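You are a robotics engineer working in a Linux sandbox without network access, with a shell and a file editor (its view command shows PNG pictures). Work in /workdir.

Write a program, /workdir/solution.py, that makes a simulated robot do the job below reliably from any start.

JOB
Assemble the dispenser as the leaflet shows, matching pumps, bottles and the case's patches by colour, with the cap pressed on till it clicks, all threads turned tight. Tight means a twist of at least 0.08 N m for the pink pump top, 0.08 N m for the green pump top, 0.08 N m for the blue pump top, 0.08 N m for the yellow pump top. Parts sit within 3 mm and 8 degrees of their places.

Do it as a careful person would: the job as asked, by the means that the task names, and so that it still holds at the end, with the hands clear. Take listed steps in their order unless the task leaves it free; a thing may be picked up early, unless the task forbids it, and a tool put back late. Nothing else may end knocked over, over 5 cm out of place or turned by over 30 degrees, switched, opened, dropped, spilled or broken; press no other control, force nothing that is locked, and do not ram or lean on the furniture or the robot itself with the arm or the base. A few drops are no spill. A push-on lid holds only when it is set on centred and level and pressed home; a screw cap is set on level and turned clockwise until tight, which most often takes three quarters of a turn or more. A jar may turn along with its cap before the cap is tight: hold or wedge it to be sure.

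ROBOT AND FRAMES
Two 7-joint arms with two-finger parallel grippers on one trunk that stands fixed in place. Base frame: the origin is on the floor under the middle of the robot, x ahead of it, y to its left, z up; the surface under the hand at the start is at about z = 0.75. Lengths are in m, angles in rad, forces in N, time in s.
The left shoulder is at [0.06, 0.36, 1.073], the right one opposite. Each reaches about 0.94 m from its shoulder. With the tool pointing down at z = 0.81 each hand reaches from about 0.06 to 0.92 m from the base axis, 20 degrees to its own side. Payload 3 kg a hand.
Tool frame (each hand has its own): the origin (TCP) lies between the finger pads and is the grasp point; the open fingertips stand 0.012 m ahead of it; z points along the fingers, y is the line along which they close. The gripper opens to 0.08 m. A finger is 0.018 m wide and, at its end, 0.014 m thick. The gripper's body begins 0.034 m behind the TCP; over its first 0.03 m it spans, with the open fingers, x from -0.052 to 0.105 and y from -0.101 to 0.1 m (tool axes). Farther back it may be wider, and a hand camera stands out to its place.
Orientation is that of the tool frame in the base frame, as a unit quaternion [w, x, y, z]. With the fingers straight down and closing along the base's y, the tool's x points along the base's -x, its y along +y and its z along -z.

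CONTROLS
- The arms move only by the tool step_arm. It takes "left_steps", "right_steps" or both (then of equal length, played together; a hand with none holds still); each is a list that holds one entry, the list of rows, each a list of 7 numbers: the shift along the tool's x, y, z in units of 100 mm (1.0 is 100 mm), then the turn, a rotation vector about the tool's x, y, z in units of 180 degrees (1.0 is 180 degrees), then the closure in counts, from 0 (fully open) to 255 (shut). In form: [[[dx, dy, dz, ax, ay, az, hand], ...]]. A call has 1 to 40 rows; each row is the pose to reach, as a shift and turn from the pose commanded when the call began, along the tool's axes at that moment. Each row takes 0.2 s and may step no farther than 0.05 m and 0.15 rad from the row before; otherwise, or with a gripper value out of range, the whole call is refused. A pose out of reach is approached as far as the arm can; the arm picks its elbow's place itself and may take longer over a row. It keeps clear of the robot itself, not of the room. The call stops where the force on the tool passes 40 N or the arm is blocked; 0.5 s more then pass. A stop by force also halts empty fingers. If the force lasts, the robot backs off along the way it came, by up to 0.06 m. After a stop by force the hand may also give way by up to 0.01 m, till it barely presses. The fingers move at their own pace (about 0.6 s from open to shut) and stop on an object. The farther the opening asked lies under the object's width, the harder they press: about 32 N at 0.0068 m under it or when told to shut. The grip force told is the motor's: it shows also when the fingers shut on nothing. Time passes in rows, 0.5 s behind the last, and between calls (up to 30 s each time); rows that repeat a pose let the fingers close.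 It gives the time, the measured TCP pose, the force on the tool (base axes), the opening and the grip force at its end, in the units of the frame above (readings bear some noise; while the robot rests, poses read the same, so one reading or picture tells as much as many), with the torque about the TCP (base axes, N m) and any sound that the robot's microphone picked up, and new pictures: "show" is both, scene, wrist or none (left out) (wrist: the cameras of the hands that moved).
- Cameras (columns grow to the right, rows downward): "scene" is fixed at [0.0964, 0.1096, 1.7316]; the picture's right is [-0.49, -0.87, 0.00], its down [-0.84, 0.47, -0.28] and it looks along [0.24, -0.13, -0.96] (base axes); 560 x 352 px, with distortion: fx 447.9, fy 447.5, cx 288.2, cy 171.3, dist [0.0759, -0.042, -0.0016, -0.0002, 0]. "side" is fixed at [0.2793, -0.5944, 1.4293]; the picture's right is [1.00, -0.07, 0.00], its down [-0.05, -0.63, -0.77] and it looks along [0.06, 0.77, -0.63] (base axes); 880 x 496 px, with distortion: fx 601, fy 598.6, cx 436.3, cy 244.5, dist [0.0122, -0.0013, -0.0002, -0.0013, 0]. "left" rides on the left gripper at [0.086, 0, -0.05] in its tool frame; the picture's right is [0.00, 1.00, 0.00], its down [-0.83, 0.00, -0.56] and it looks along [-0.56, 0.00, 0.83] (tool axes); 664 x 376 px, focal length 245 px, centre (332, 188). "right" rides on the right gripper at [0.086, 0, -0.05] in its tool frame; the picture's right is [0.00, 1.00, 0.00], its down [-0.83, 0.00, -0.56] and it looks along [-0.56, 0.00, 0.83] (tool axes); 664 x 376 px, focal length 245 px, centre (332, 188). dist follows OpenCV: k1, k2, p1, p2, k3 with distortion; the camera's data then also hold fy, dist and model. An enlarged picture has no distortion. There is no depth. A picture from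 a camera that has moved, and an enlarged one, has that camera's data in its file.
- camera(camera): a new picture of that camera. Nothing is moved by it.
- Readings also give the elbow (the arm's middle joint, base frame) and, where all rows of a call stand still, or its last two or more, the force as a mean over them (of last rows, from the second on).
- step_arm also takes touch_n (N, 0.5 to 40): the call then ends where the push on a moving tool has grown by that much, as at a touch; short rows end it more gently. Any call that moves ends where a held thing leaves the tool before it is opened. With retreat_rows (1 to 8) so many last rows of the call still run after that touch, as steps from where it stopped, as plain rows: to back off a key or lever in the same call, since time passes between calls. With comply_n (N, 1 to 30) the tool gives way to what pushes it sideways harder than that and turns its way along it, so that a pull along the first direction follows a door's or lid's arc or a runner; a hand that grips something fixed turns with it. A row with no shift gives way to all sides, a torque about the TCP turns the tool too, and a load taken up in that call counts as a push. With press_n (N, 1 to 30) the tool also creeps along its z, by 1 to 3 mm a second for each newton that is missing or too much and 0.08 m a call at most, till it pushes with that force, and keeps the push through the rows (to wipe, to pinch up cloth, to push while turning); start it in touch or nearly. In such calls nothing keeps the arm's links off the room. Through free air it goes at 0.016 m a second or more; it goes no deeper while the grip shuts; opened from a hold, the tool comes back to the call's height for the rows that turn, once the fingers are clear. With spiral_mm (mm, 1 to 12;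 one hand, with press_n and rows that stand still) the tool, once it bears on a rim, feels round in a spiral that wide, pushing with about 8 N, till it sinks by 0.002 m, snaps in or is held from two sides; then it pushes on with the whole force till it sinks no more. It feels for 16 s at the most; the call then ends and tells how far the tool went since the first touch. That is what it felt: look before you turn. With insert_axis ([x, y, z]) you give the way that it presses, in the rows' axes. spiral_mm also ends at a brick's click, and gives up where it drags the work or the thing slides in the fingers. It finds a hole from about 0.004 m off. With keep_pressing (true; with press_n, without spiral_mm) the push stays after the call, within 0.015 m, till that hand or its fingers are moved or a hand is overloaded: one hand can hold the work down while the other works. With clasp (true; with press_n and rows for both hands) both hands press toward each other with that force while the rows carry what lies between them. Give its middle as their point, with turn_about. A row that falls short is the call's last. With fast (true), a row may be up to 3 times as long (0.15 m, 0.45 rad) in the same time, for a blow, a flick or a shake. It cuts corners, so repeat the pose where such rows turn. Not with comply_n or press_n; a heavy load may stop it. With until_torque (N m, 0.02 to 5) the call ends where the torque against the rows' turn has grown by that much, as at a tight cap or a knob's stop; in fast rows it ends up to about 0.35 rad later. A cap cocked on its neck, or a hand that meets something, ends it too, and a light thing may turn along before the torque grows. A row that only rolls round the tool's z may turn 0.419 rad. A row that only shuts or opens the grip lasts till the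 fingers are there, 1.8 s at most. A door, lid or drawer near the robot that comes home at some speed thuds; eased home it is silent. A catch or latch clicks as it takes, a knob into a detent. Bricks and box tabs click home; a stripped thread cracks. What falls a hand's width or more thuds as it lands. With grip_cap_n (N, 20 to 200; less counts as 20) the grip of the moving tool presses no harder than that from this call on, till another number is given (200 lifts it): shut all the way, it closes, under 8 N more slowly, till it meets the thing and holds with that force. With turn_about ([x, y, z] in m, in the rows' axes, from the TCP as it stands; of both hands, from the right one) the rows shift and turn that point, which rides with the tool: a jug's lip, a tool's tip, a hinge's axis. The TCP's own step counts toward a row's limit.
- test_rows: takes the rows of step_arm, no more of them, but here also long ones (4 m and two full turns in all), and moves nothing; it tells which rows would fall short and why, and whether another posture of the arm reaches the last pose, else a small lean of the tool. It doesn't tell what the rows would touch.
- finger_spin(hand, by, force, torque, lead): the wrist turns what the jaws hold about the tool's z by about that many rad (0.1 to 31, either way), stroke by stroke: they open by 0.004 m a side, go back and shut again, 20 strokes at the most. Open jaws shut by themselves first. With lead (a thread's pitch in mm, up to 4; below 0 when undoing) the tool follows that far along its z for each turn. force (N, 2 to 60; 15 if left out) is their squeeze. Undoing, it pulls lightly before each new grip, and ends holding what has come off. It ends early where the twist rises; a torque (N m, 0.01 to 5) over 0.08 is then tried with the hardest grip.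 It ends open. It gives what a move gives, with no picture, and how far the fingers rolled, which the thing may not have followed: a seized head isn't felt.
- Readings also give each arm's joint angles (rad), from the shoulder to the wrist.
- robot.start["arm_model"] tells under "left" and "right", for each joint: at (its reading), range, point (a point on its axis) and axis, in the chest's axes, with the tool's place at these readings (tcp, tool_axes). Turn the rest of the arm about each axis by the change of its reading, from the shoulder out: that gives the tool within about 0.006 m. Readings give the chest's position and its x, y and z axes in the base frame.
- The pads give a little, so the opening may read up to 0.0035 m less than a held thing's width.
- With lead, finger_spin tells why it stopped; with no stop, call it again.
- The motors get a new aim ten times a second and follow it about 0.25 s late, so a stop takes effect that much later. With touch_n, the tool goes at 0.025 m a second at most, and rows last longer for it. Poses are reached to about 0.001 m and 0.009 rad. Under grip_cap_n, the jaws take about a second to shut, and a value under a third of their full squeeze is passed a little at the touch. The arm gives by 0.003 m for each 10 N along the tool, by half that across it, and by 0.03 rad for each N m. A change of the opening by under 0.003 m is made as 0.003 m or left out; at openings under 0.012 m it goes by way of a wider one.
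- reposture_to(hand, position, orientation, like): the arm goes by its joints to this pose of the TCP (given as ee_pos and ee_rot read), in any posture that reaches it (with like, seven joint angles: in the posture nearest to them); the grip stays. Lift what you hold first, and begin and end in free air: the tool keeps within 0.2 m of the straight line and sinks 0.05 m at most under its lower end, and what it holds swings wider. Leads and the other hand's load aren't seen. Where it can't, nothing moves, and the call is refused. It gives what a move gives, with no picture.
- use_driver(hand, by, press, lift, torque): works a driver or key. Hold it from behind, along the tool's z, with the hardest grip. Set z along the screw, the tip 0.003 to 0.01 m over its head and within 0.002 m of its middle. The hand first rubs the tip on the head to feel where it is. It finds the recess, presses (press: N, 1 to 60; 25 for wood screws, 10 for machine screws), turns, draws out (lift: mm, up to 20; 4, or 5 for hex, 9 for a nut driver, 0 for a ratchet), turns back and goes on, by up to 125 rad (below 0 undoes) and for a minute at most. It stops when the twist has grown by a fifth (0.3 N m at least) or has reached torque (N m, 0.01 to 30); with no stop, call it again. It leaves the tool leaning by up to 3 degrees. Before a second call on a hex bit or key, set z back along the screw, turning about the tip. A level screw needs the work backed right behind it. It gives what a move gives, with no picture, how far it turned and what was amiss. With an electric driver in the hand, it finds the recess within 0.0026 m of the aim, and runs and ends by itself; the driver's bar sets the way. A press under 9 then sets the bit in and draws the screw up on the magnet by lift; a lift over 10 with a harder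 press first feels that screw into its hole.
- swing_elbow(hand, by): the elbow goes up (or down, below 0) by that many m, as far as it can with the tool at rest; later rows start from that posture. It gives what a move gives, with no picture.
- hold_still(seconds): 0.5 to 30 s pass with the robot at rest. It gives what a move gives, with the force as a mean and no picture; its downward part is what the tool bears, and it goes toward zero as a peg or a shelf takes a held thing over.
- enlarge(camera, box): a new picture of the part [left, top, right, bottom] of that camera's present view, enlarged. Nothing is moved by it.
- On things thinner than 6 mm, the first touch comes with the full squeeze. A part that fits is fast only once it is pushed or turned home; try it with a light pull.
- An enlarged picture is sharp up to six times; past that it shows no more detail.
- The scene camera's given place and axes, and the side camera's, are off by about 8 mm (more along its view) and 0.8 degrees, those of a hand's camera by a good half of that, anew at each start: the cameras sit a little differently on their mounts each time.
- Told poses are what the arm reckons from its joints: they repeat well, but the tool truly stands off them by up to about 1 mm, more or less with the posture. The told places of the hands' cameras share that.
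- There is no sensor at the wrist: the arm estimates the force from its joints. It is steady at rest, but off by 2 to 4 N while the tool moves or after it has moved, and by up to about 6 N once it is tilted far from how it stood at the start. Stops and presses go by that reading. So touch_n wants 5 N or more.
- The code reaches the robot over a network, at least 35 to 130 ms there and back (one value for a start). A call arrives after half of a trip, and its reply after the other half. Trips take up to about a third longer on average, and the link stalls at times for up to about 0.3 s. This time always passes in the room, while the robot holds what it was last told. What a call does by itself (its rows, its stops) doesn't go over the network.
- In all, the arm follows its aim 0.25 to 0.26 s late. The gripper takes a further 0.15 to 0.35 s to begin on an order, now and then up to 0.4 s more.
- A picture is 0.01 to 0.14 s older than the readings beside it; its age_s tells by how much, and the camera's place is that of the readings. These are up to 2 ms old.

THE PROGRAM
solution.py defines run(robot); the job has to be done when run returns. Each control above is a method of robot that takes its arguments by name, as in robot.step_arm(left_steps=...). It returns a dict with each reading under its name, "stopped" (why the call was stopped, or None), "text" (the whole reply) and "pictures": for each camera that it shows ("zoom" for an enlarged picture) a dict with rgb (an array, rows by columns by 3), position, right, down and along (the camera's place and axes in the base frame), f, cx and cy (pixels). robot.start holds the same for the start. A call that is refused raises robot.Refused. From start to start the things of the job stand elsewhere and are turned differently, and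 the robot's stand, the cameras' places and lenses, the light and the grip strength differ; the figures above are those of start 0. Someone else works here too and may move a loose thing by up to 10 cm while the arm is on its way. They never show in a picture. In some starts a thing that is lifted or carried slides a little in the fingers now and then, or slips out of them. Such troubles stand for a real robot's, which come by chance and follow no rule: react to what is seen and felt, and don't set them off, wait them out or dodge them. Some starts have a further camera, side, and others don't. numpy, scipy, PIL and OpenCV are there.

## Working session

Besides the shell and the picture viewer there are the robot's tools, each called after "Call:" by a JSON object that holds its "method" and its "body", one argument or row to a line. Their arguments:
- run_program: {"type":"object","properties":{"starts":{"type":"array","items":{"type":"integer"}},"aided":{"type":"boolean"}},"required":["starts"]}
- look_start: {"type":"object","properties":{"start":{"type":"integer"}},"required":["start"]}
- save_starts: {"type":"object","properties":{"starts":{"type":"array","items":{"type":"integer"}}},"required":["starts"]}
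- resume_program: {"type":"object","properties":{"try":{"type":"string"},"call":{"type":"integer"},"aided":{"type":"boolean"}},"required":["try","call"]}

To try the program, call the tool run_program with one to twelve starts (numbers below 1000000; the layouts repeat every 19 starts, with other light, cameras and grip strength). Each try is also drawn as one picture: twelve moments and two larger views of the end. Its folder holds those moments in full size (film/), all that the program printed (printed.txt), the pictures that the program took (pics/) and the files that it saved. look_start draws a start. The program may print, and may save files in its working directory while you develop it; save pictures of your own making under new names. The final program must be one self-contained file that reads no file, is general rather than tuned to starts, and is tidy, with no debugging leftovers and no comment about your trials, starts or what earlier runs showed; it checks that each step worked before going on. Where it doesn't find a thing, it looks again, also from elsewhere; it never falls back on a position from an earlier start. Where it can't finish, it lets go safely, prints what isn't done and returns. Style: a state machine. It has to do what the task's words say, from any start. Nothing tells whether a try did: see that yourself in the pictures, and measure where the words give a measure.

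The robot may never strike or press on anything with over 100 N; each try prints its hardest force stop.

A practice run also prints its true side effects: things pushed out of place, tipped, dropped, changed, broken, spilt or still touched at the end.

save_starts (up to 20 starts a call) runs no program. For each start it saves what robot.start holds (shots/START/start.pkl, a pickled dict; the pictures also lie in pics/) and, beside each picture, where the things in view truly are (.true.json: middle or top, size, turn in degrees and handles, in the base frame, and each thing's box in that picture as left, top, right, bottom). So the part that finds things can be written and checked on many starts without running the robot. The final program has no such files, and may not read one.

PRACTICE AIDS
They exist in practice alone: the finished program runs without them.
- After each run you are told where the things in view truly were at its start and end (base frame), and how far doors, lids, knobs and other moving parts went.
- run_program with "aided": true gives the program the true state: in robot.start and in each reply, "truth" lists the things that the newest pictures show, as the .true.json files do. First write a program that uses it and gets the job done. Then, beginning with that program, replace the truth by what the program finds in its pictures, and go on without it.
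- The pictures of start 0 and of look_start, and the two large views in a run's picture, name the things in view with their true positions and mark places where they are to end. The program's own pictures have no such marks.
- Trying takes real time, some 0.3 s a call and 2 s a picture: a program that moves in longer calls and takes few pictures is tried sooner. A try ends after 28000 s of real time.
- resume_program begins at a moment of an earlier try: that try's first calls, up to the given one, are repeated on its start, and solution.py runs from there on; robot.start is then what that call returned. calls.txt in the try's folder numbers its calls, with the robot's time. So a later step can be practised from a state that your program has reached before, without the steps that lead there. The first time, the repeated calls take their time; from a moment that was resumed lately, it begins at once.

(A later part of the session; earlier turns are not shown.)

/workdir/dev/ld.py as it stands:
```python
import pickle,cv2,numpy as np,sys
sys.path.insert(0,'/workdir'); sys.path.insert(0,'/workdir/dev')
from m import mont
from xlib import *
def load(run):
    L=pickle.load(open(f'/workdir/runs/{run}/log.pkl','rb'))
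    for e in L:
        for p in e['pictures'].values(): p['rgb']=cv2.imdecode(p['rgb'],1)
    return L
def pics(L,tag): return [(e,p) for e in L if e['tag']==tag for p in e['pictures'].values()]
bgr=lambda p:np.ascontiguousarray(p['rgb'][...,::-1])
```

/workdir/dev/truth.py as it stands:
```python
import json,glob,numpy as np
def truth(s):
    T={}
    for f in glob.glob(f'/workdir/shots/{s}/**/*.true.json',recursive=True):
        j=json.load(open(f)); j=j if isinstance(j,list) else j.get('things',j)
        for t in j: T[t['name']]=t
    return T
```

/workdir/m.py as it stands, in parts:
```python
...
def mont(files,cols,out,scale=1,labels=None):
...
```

```bash
cd /workdir; cut -c1-170 runs/014_start1/printed.txt | grep -v "not reachable" | awk '/^\[186 /,/^\[200 /'; echo ....; cut -c1-170 runs/014_start1/printed.txt | awk '/^\[276 /,/^\[300 /'; echo ....; cut -c1-170 runs/014_start1/printed.txt | awk '/^\[394 /,0' | head -120
```

```text
[186 t=200 r=428] grip: move the green bottle
    feel False left [ 0.2 -0.  -0.3] [2.0, 0.2, 1.5]
[189 t=204 r=432] carry: move the green bottle
    goal [0.4809 0.1512 0.762 ] yaw 1 lean 49 w 0.0227
    load q 0.90 in hand [46.4  0.2 47.9] [0.4373 0.4711 0.7903] y0 t89.4 ERR [-0.3  0.6  0.8] yaw 0 tilt 90
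[193 t=212 r=447] insert: move the green bottle
    load q 0.85 in hand [45.9  0.2 48.7] [0.4813 0.1511 0.8083] y0 t0.6 ERR [-0.2 -0.   0.8] yaw -1 tilt 1
    measure board q 0.62 moved [-0.1  1.5  0. ] [0.4407 0.1795 0.75  ] y0 t0.0 ERR [0.7 0.5 0. ] yaw 0 tilt 0
    settle miss [ 0.3  0.1 -1. ]
    feel False left [-0.6  0.6 24.1] [-0.2, -1.1, 0.4]
    feel False left [-1.3  1.4 20.4] [-1.0, -0.4, 0.6]
Setback (move the green bottle): the green bottle touched something on its way down
[199 t=217 r=456] recover: move the green bottle
[200 t=221 r=463] survey: move the green bottle
....
[276 t=363 r=709] insert: move the blue pump
    load q 0.62 in hand [-0.6  0.3 14.4] [0.4818 0.0991 0.9284] y-3 t0.7 ERR [-1.1 -0.1  1.9] yaw 2 tilt 0
    measure blue bottle q 0.73 moved [-0.2 -0.6  0. ] [0.4807 0.0983 0.762 ] y-1 t0.0 ERR [-0.3 -0.7  0.5] yaw -1 tilt 0
    settle miss [0.1 0.1 0.2]
    feel False left [ 0.6 -0.7  0.3] [0.7, -1.0, 2.1]
    load q 0.76 in hand [-0.3  0.3 14.4] [0.4811 0.0978 0.8738] y-0 t2.0 ERR [-1.5  0.8  1.3] yaw 2 tilt 0
    measure blue bottle q 0.76 moved [0.4 0.3 0. ] [0.4811 0.0986 0.762 ] y-1 t0.0 ERR [ 0.1 -0.4  0.5] yaw -1 tilt 0
    settle miss [ 0.6 -0.2  0.3]
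    feel True left [ 0.1  0.3 12.4] [-0.2, 0.1, 0.7]
    feel True left [-0.3 -0.   5.4] [-0.5, -0.4, 2.1]
[287 t=377 r=734] release: move the blue pump
[289 t=380 r=737] check: move the blue pump
    measure blue bottle q 0.91 moved [-2.6 -0.5  1. ] [0.4785 0.0981 0.763 ] y0 t1.4 ERR [-0.4  0.3  1.4] yaw 0 tilt 0
[290 t=380 r=738] decide: move the blue pump
[291 t=380 r=739] approach: move the blue bottle
    grasp [0.    0.    0.068] yaw -90 lean 1 w 0.023
    measure blue bottle q 0.84 moved [ 1.8 -1.7 -1. ] [0.4803 0.0965 0.762 ] y-1 t0.0 ERR [ 0.3 -1.5  0.5] yaw -1 tilt 0
    measure blue bottle q 0.81 moved [-0.  -0.4  0. ] [0.4802 0.0961 0.762 ] y-1 t0.0 ERR [ 0.2 -1.9  0.5] yaw -1 tilt 0
[297 t=388 r=748] grip: move the blue bottle
    feel True left [ 0.6  0.4 12.7] [-0.7, -0.7, 1.5]
    feel True left [ 0.7 -0.5 12.9] [-0.3, 0.9, 3.3]
Setback (move the blue bottle): the hand touched something on its way down
[300 t=391 r=753] recover: move the blue bottle
....
[394 t=600 r=1071] insert: move the pink bottle to the case
    load q 0.94 in hand [-0.5 -0.7 93.1] [ 0.4496 -0.0159  0.8709] y6 t0.5 ERR [-0.5 -0.5  2.4] yaw 0 tilt 1
    measure case q 0.65 moved [ 0.2 -0.2  0. ] [ 0.4643 -0.0274  0.75  ] y4 t0.0 ERR [ 0.3 -0.4  0. ] yaw 0 tilt 0
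    settle miss [-0.3 -0.4 -0.4]
    feel False left [-0.2  0.5  0. ] [0.5, 0.2, 0.3]
    load q 0.91 in hand [-0.2 -0.5 93.1] [ 0.4499 -0.0149  0.814 ] y5 t0.4 ERR [-0.8 -0.1  1.5] yaw 1 tilt 1
    measure case q 0.69 moved [ 0.1 -0.1  0. ] [ 0.4644 -0.0275  0.75  ] y4 t0.0 ERR [ 0.4 -0.5  0. ] yaw 0 tilt 0
    settle miss [ 0.1 -0.3  0.2]
    feel True left [ 0.2 -0.5 59.7] [-0.8, -0.3, 2.1]
    feel True left [-0.2 -0.2 59.7] [-0.4, -0.4, 2.5]
    load q 0.91 in hand [-0.2 -0.3 93.1] [ 0.4508 -0.0153  0.8133] y5 t0.3 ERR [-1.  -0.4  1.8] yaw 1 tilt 1
    measure case q 0.71 moved [ 0.4 -0.4  0. ] [ 0.4647 -0.0279  0.75  ] y4 t0.0 ERR [0.7 0.1 0. ] yaw -0 tilt 0
    settle miss [-0.1  0.4  0. ]
    feel True left [-0.1  0.3 59.4] [-0.9, -0.1, 1.8]
    feel True left [-0.1  0.1 59.4] [0.6, -1.0, 2.1]
    load q 0.89 in hand [ 0.  -0.2 93. ] [ 0.4512 -0.0161  0.8138] y3 t0.2 ERR [-0.6  0.   2.3] yaw 0 tilt 1
    measure case q 0.70 moved [0.6 0.1 0. ] [ 0.4654 -0.0278  0.75  ] y4 t0.0 ERR [ 1.4 -0.8  0. ] yaw -0 tilt 0
    settle miss [-0.2  0.4 -0.2]
    feel True left [0.4 0.1 6.7] [-0.9, -0.1, 1.8]
[416 t=625 r=1128] release: move the pink bottle to the case
[418 t=628 r=1132] check: move the pink bottle to the case
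    measure pink bottle q 0.84 moved [-0.3  0.4  2. ] [ 0.4516 -0.0156  0.754 ] y3 t1.6 ERR [-1.2 -0.4  1.5] yaw -0 tilt 0
[419 t=628 r=1133] decide: move the pink bottle to the case
[420 t=628 r=1134] approach: move the green pump
    grasp [0.     0.     0.0142] yaw 9 lean 0 w 0.019
    measure green pump q 0.76 moved [-1.9  1.6  0. ] [ 0.4869 -0.2802  0.838 ] y9 t0.0 ERR [0.9 0.8 0.5] yaw 11 tilt 0
    measure green pump q 0.73 moved [-0.9 -0.4  1.6] [ 0.486  -0.2806  0.8396] y9 t0.2 ERR [0.1 0.5 2.1] yaw 11 tilt 0
[425 t=634 r=1143] grip: move the green pump
    feel False left [-0.3 -0.5  0.8] [-0.7, 0.2, 0.4]
[428 t=638 r=1148] carry: move the green pump
    goal [0.4806 0.1533 0.844 ] yaw 1 lean 0 w 0.0186
    load q 0.81 in hand [-0.6  0.4 15.1] [ 0.4863 -0.2809  0.9193] y9 t0.5 ERR [-0.8  0.2  1.8] yaw 11 tilt 0
[432 t=644 r=1164] insert: move the green pump
    load q 0.66 in hand [-0.5  0.3 15.3] [0.4807 0.1531 0.9288] y2 t0.3 ERR [-0.2 -0.   1.3] yaw 11 tilt 0
    measure green bottle q 0.87 moved [-0.8 -0.1  0. ] [0.4798 0.1532 0.762 ] y-0 t0.0 ERR [-0.2  0.2  0.5] yaw -0 tilt 0
    settle miss [ 0.2 -0.3 -0.7]
    feel False left [-0.3  0.  -0. ] [-0.5, 0.5, 1.3]
    load q 0.76 in hand [-0.2  0.3 15.2] [0.4791 0.1531 0.8743] y1 t1.6 ERR [-1.4  0.   1.8] yaw 11 tilt 0
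    measure green bottle q 0.85 moved [0.2 0.  0. ] [0.48   0.1532 0.762 ] y-1 t0.0 ERR [-0.   0.2  0.5] yaw -1 tilt 0
    settle miss [ 0.1 -0.6 -0.2]
    feel True left [ 0.1 -0.4  5.9] [0.3, -0.1, 1.5]
[441 t=655 r=1191] release: move the green pump
[443 t=658 r=1195] check: move the green pump
    measure green bottle q 0.94 moved [-1.1 -0.1  0.8] [0.4789 0.1531 0.7628] y0 t1.2 ERR [-0.2  0.   1.3] yaw 0 tilt 0
[444 t=658 r=1196] decide: move the green pump
[444 t=658 r=1196] screw: screw the green pump tight
[444 t=658 r=1196] approach: screw the green pump tight
    grasp [0.    0.    0.096] yaw 30 lean 1 w 0.019
    measure green bottle q 0.84 moved [-0.4 -1.   0.1] [0.4785 0.1521 0.763 ] y0 t1.3 ERR [-0.7 -0.3  1.4] yaw 0 tilt 0
    measure green bottle q 0.82 moved [-0.1 -0.2  0.8] [0.4784 0.1519 0.7638] y2 t1.0 ERR [-1.  -0.6  2.3] yaw 2 tilt 0
    feel False left [0.3 0.3 0.6] [0.7, -0.8, 1.2]
    spin the twist at the wrist rose to the torque asked for 9.303 5 [0.4806 0.154  0.8556]
[452 t=706 r=1274] decide: screw the green pump tight
[453 t=706 r=1275] approach: move the green bottle to the case
    grasp [-0.0035 -0.0035  0.0922] yaw 47 lean 1 w 0.019
    measure green bottle q 0.86 moved [-0.3 -0.3 -0.1] [0.4781 0.1516 0.7636] y-4 t1.2 ERR [-0.3 -0.7  2.1] yaw -2 tilt 0
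    measure green bottle q 0.84 moved [ 0.1  0.3 -0.1] [0.4782 0.1519 0.7635] y-3 t1.1 ERR [-0.2 -0.5  2. ] yaw -1 tilt 0
[458 t=715 r=1287] grip: move the green bottle to the case
    feel False left [-0.  -0.2  0.1] [-0.4, -1.3, 1.4]
[461 t=718 r=1292] carry: move the green bottle to the case
    goal [ 0.4535 -0.0413  0.752 ] yaw 49 lean 0 w 0.0186
    load q 0.88 in hand [-5.4  0.8 92.3] [0.478  0.1524 0.7872] y-2 t1.3 ERR [-0.3  0.1  1.7] yaw 1 tilt 0
[465 t=723 r=1303] insert: move the green bottle to the case
    load q 0.93 in hand [-5.7  0.7 92.6] [ 0.4549 -0.041   0.8695] y3 t0.1 ERR [-0.1  0.9  1. ] yaw -0 tilt 2
    measure case q 0.50 moved [1.2 0.2 0. ] [ 0.4666 -0.0276  0.75  ] y3 t0.0 ERR [-0.4  0.4  0. ] yaw 0 tilt 0
    settle miss [ 0.3 -0.2 -0.6]
    feel False left [-0.4  0.2  0. ] [0.4, -0.2, 0.4]
    load q 0.94 in hand [-5.2  0.7 92.4] [ 0.4542 -0.0414  0.814 ] y4 t0.5 ERR [-0.9 -0.1  1.5] yaw 0 tilt 1
    measure case q 0.72 moved [0.1 0.1 0. ] [ 0.4666 -0.0274  0.75  ] y3 t0.0 ERR [-0.4  0.6  0. ] yaw 0 tilt 0
    settle miss [-0.6 -0.1  0.1]
    feel True left [-0.3 -0.4  6. ] [0.2, 0.4, 2.6]
[474 t=736 r=1329] release: move the green bottle to the case
[476 t=739 r=1333] check: move the green bottle to the case
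    measure green bottle q 0.78 moved [-1.2 -1.5  1.7] [ 0.4535 -0.0424  0.7537] y2 t2.3 ERR [-0.4  0.1  1.2] yaw -1 tilt 0
[477 t=739 r=1334] decide: move the green bottle to the case
[478 t=739 r=1335] approach: move the cap to the case
    grasp [0.    0.    0.054] yaw -14 lean 0 w 0.058
    measure cap q 0.89 moved [0.1 0.6 0.5] [0.3677 0.2149 0.7625] y76 t0.4 ERR [ 0.5 -0.   1. ] yaw 0 tilt 0
    measure cap q 0.87 moved [ 0.1 -0.3  0.2] [0.3678 0.2146 0.7627] y76 t0.6 ERR [ 0.4 -0.2  1.2] yaw 0 tilt 0
[484 t=746 r=1345] grip: move the cap to the case
    feel False left [-0.1  0.2  0.1] [0.0, -0.7, 0.5]
[487 t=751 r=1351] carry: move the cap to the case
    goal [ 0.4666 -0.0274  0.8   ] yaw 3 lean 0 w 0.0575
    load q 0.78 in hand [-0.5  0.6 54.2] [0.3674 0.2152 0.7921] y76 t0.6 ERR [0.1 0.2 0.6] yaw 0 tilt 0
[491 t=756 r=1363] insert: move the cap to the case
    load q 0.67 in hand [-1.3 -0.3 55.4] [ 0.4676 -0.0285  0.869 ] y94 t0.8 ERR [ 0.9 -0.1 -0.5] yaw -0 tilt 1
    measure case q 0.59 moved [ 0.7 -1.   0. ] [ 0.4674 -0.0284  0.75  ] y2 t0.0 ERR [ 0.4 -1.4  0. ] yaw -1 tilt 0
    settle miss [-0.2  0.3 -0. ]
    feel False left [-0.  -0.4  0.2] [-1.0, 0.6, 1.0]
    load q 0.82 in hand [-2.8 -0.7 55.8] [ 0.4687 -0.029   0.8139] y92 t0.2 ERR [ 2.7 -1.2 -1.6] yaw 0 tilt 1
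    measure case q 0.53 moved [0.2 1.2 0. ] [ 0.4676 -0.0273  0.75  ] y3 t0.0 ERR [ 0.6 -0.3  0. ] yaw 0 tilt 0
    settle miss [ 0.3 -0.  -0. ]
    feel True left [-0.1  0.3 13. ] [-0.1, 0.0, 0.6]
    feel True left [ 0.3 -0.2 13.2] [-1.0, 0.0, 2.0]
    load q 0.70 in hand [-5.6  0.6 55.5] [ 0.47   -0.0252  0.8136] y93 t1.9 ERR [ 4.1  0.2 -1. ] yaw 0 tilt 1
    measure case q 0.46 moved [ 0.8 -0.3  0. ] [ 0.4684 -0.0276  0.75  ] y3 t0.0 ERR [0.4 0.4 0. ] yaw 0 tilt 0
    settle miss [0.1 0.4 0.3]
    feel True left [-0.4 -0.2 14.2] [0.9, 1.3, 0.8]
    feel True left [ 0.3 -0.2 13.8] [-0.4, 1.1, 0.7]
    load q 0.66 in hand [-5.3  0.7 55.8] [ 0.4675 -0.0276  0.8134] y93 t0.6 ERR [ 3.8  0.3 -1.1] yaw 1 tilt 2
    measure case q 0.43 moved [-2.2 -0.3  0. ] [ 0.4662 -0.0279  0.75  ] y2 t0.0 ERR [0.2 0.1 0. ] yaw 0 tilt 0
    settle miss [0.1 0.1 0.3]
    feel True left [ 0.2  0.  13.8] [0.8, 0.9, 1.0]
    feel True left [ 0.6  0.  13.8] [-0.3, 0.0, 1.4]
    load q 0.69 in hand [-5.7  0.8 55.7] [ 0.4669 -0.0271  0.8136] y93 t0.1 ERR [ 3.9 -0.1 -0.9] yaw -0 tilt 2
    measure case q 0.44 moved [-0.7  0.4  0. ] [ 0.4655 -0.0275  0.75  ] y2 t0.0 ERR [0.5 0.5 0. ] yaw 0 tilt 0
    settle miss [-0.1  0.1 -0.9]
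    feel True left [ 0.3  0.4 14.2] [-0.6, 0.1, 1.6]
    feel True left [ 1.   0.3 13.9] [-0.7, -0.8, 1.6]
    load q 0.68 in hand [-5.6  0.8 55.8] [ 0.463  -0.0274  0.8139] y93 t0.3 ERR [ 4.1 -0.4 -1.6] yaw -0 tilt 2
    measure case q 0.42 moved [-3.5 -0.4  0. ] [ 0.462  -0.0278  0.75  ] y3 t0.0 ERR [1.  0.2 0. ] yaw -0 tilt 0
    settle miss [-0.2 -0.1 -0.6]
    feel True left [-0.1 -0.8 13.7] [-0.6, 0.1, 1.0]
    feel True left [ 0.5 -0.2 13.9] [0.2, 0.8, 2.6]
    load q 0.66 in hand [-5.9  0.8 55.8] [ 0.4608 -0.0265  0.8133] y92 t0.7 ERR [ 4.9 -0.1 -1.3] yaw -1 tilt 3
    measure case q 0.43 moved [-2.5  0.1  0. ] [ 0.4594 -0.0277  0.75  ] y2 t0.0 ERR [0.4 0.3 0. ] yaw -1 tilt 0
    settle miss [-0.4  0.3  0.1]
    feel True left [-0.6  0.  14. ] [0.5, -0.9, 1.5]
    feel True left [ 0.2 -0.1 13.9] [-0.9, -0.6, 0.9]
    load q 0.70 in hand [-4.4 -0.8 55.9] [ 0.458  -0.0303  0.814 ] y93 t1.7 ERR [ 3.6 -0.5 -1.5] yaw -0 tilt 2
```

```bash
cd /workdir; ls runs/014_start1/pics | grep png | sed -n '5,14p;112,140p' | tr '\n' ' '; echo; grep -nE "camera|enlarge" runs/014_start1/calls.txt | awk '{print NR": "$1}' | sed -n '108,135p' | tr '\n' ' '; sed -n 193,200p runs/014_start1/calls.txt; cat m.py; cat dev/vz.py | head -40
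```

```text
005_left.png 007_left.png 010_left.png 011_zoom.png 013_left.png 014_zoom.png 017_left.png 018_zoom.png 020_left.png 021_zoom.png 435_zoom.png 440_zoom.png 445_zoom.png 452_zoom.png 460_zoom.png 464_zoom.png 466_zoom.png 471_zoom.png 474_zoom.png 478_zoom.png 486_zoom.png 489_zoom.png 491_zoom.png 499_zoom.png 501_zoom.png 506_zoom.png 509_zoom.png 512_zoom.png 520_zoom.png 526_zoom.png 528_zoom.png 533_zoom.png 536_zoom.png 539_zoom.png 544_zoom.png 549_zoom.png 555_zoom.png 561_zoom.png 568_zoom.png 
108: 395:395 109: 400:400 110: 405:405 111: 411:411 112: 419:419 113: 423:423 114: 425:425 115: 430:430 116: 433:433 117: 436:436 118: 444:444 119: 447:447 120: 449:449 121: 456:456 122: 458:458 123: 463:463 124: 466:466 125: 469:469 126: 477:477 127: 482:482 128: 484:484 129: 489:489 130: 492:492 131: 495:495 132: 500:500 133: 505:505 134: 511:511 135: 517:517 193 211.8 s step_arm
194 211.9 s camera
195 213.2 s step_arm
196 214.2 s step_arm
197 215.2 s step_arm
198 216.2 s step_arm
199 217.2 s step_arm
200 220.9 s step_arm
import cv2,numpy as np,sys
def mont(files,cols,out,scale=1,labels=None):
    ims=[cv2.imread(f) if isinstance(f,str) else f for f in files]
    ims=[cv2.resize(i,None,fx=scale,fy=scale,interpolation=cv2.INTER_CUBIC if scale>1 else cv2.INTER_AREA) for i in ims]
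    h=max(i.shape[0] for i in ims);w=max(i.shape[1] for i in ims)
    rows=(len(ims)+cols-1)//cols
    M=np.zeros((rows*h,cols*w,3),np.uint8)
    for k,i in enumerate(ims):
        r,c=divmod(k,cols);M[r*h:r*h+i.shape[0],c*w:c*w+i.shape[1]]=i
        cv2.putText(M,str(labels[k] if labels else k),(c*w+3,r*h+16),0,0.55,(0,255,255),2)
    cv2.imwrite(out,M)
import sys,time,pickle; sys.path.insert(0,'/workdir/dev'); sys.path.insert(0,'/workdir')
from ld import load,pics,bgr,mont
from truth import truth
for _f in ('s1','s2','s3'): exec(compile(open(f'/workdir/dev/{_f}.py').read(),_f+'.py','exec'))
np.set_printoptions(precision=4,suppress=True,linewidth=200)
def draw(view,items,others=(),crop=None,gain=1.3):
    k=1; im=np.clip(view.rgb[...,::-1]*gain,0,255).astype(np.uint8); allp=[]
    P=[px for shape,pose in items for m,pts,px,n in visible_edges(shape,pose,view,others)]
    P=np.vstack(P) if P else np.array([[332.,188]]); o=np.zeros(2)
    if crop:
        c=(P.min(0)+P.max(0))/2; h=(P.max(0)-P.min(0)).max()/2*1.15+6; k=crop/2/h; o=c-h
        im=cv2.warpAffine(im,np.array([[k,0,-o[0]*k],[0,k,-o[1]*k]]),(crop,crop),flags=cv2.INTER_CUBIC)
    im=np.ascontiguousarray(im)
    for p in ((P-o)*k).round().astype(int): cv2.circle(im,tuple(map(int,p)),1 if crop else 0,(0,0,255),-1)
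    return im
def tpose(t):
    n=t['name']; c=np.array(t['centre'],float); yaw=(t['yaw']+90)*DEG
    dz={'travel':0.0445,'pump top':-0.0185,'case':0.03,'cap':0.0345,'board':0.013,'rack':0.044}
    return upright(c-Z*[v for k,v in dz.items() if k in n][0],yaw)
```

```bash
cd /workdir; python3 -c "
from m import mont
import cv2,numpy as np
fs=['499_zoom','501_zoom','506_zoom','509_zoom','512_zoom','520_zoom']
ims=[np.clip(cv2.imread('runs/014_start1/pics/%s.png'%f)*1.3,0,255).astype(np.uint8) for f in fs]
mont(ims,2,'v1.png',1,fs)"
```

```text
(no output)
```

View /workdir/v1.png

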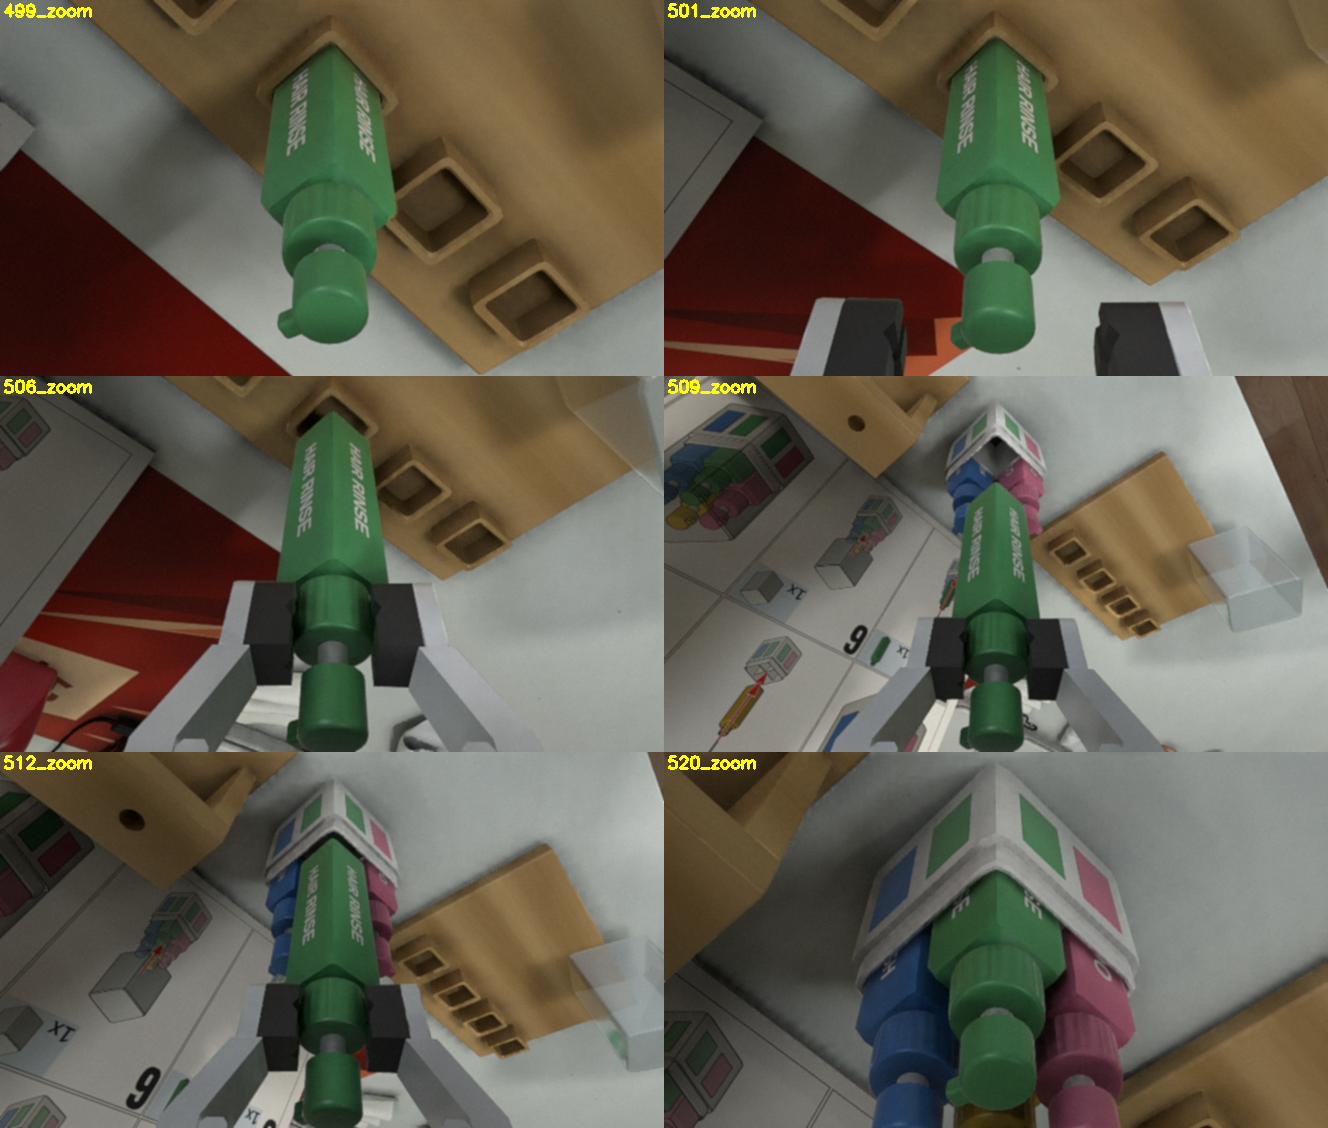

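```bash
cd /workdir; python3 -c "
from m import mont
import cv2,numpy as np
fs=['526_zoom','528_zoom','533_zoom','536_zoom','539_zoom','544_zoom']
ims=[np.clip(cv2.imread('runs/014_start1/pics/%s.png'%f)*1.3,0,255).astype(np.uint8) for f in fs]
mont(ims,2,'v1.png',1,fs)"; ls runs/014_start1/pics | grep png | wc -l; grep -cE "camera|enlarge" runs/014_start1/calls.txt
```

```text
162
158
```

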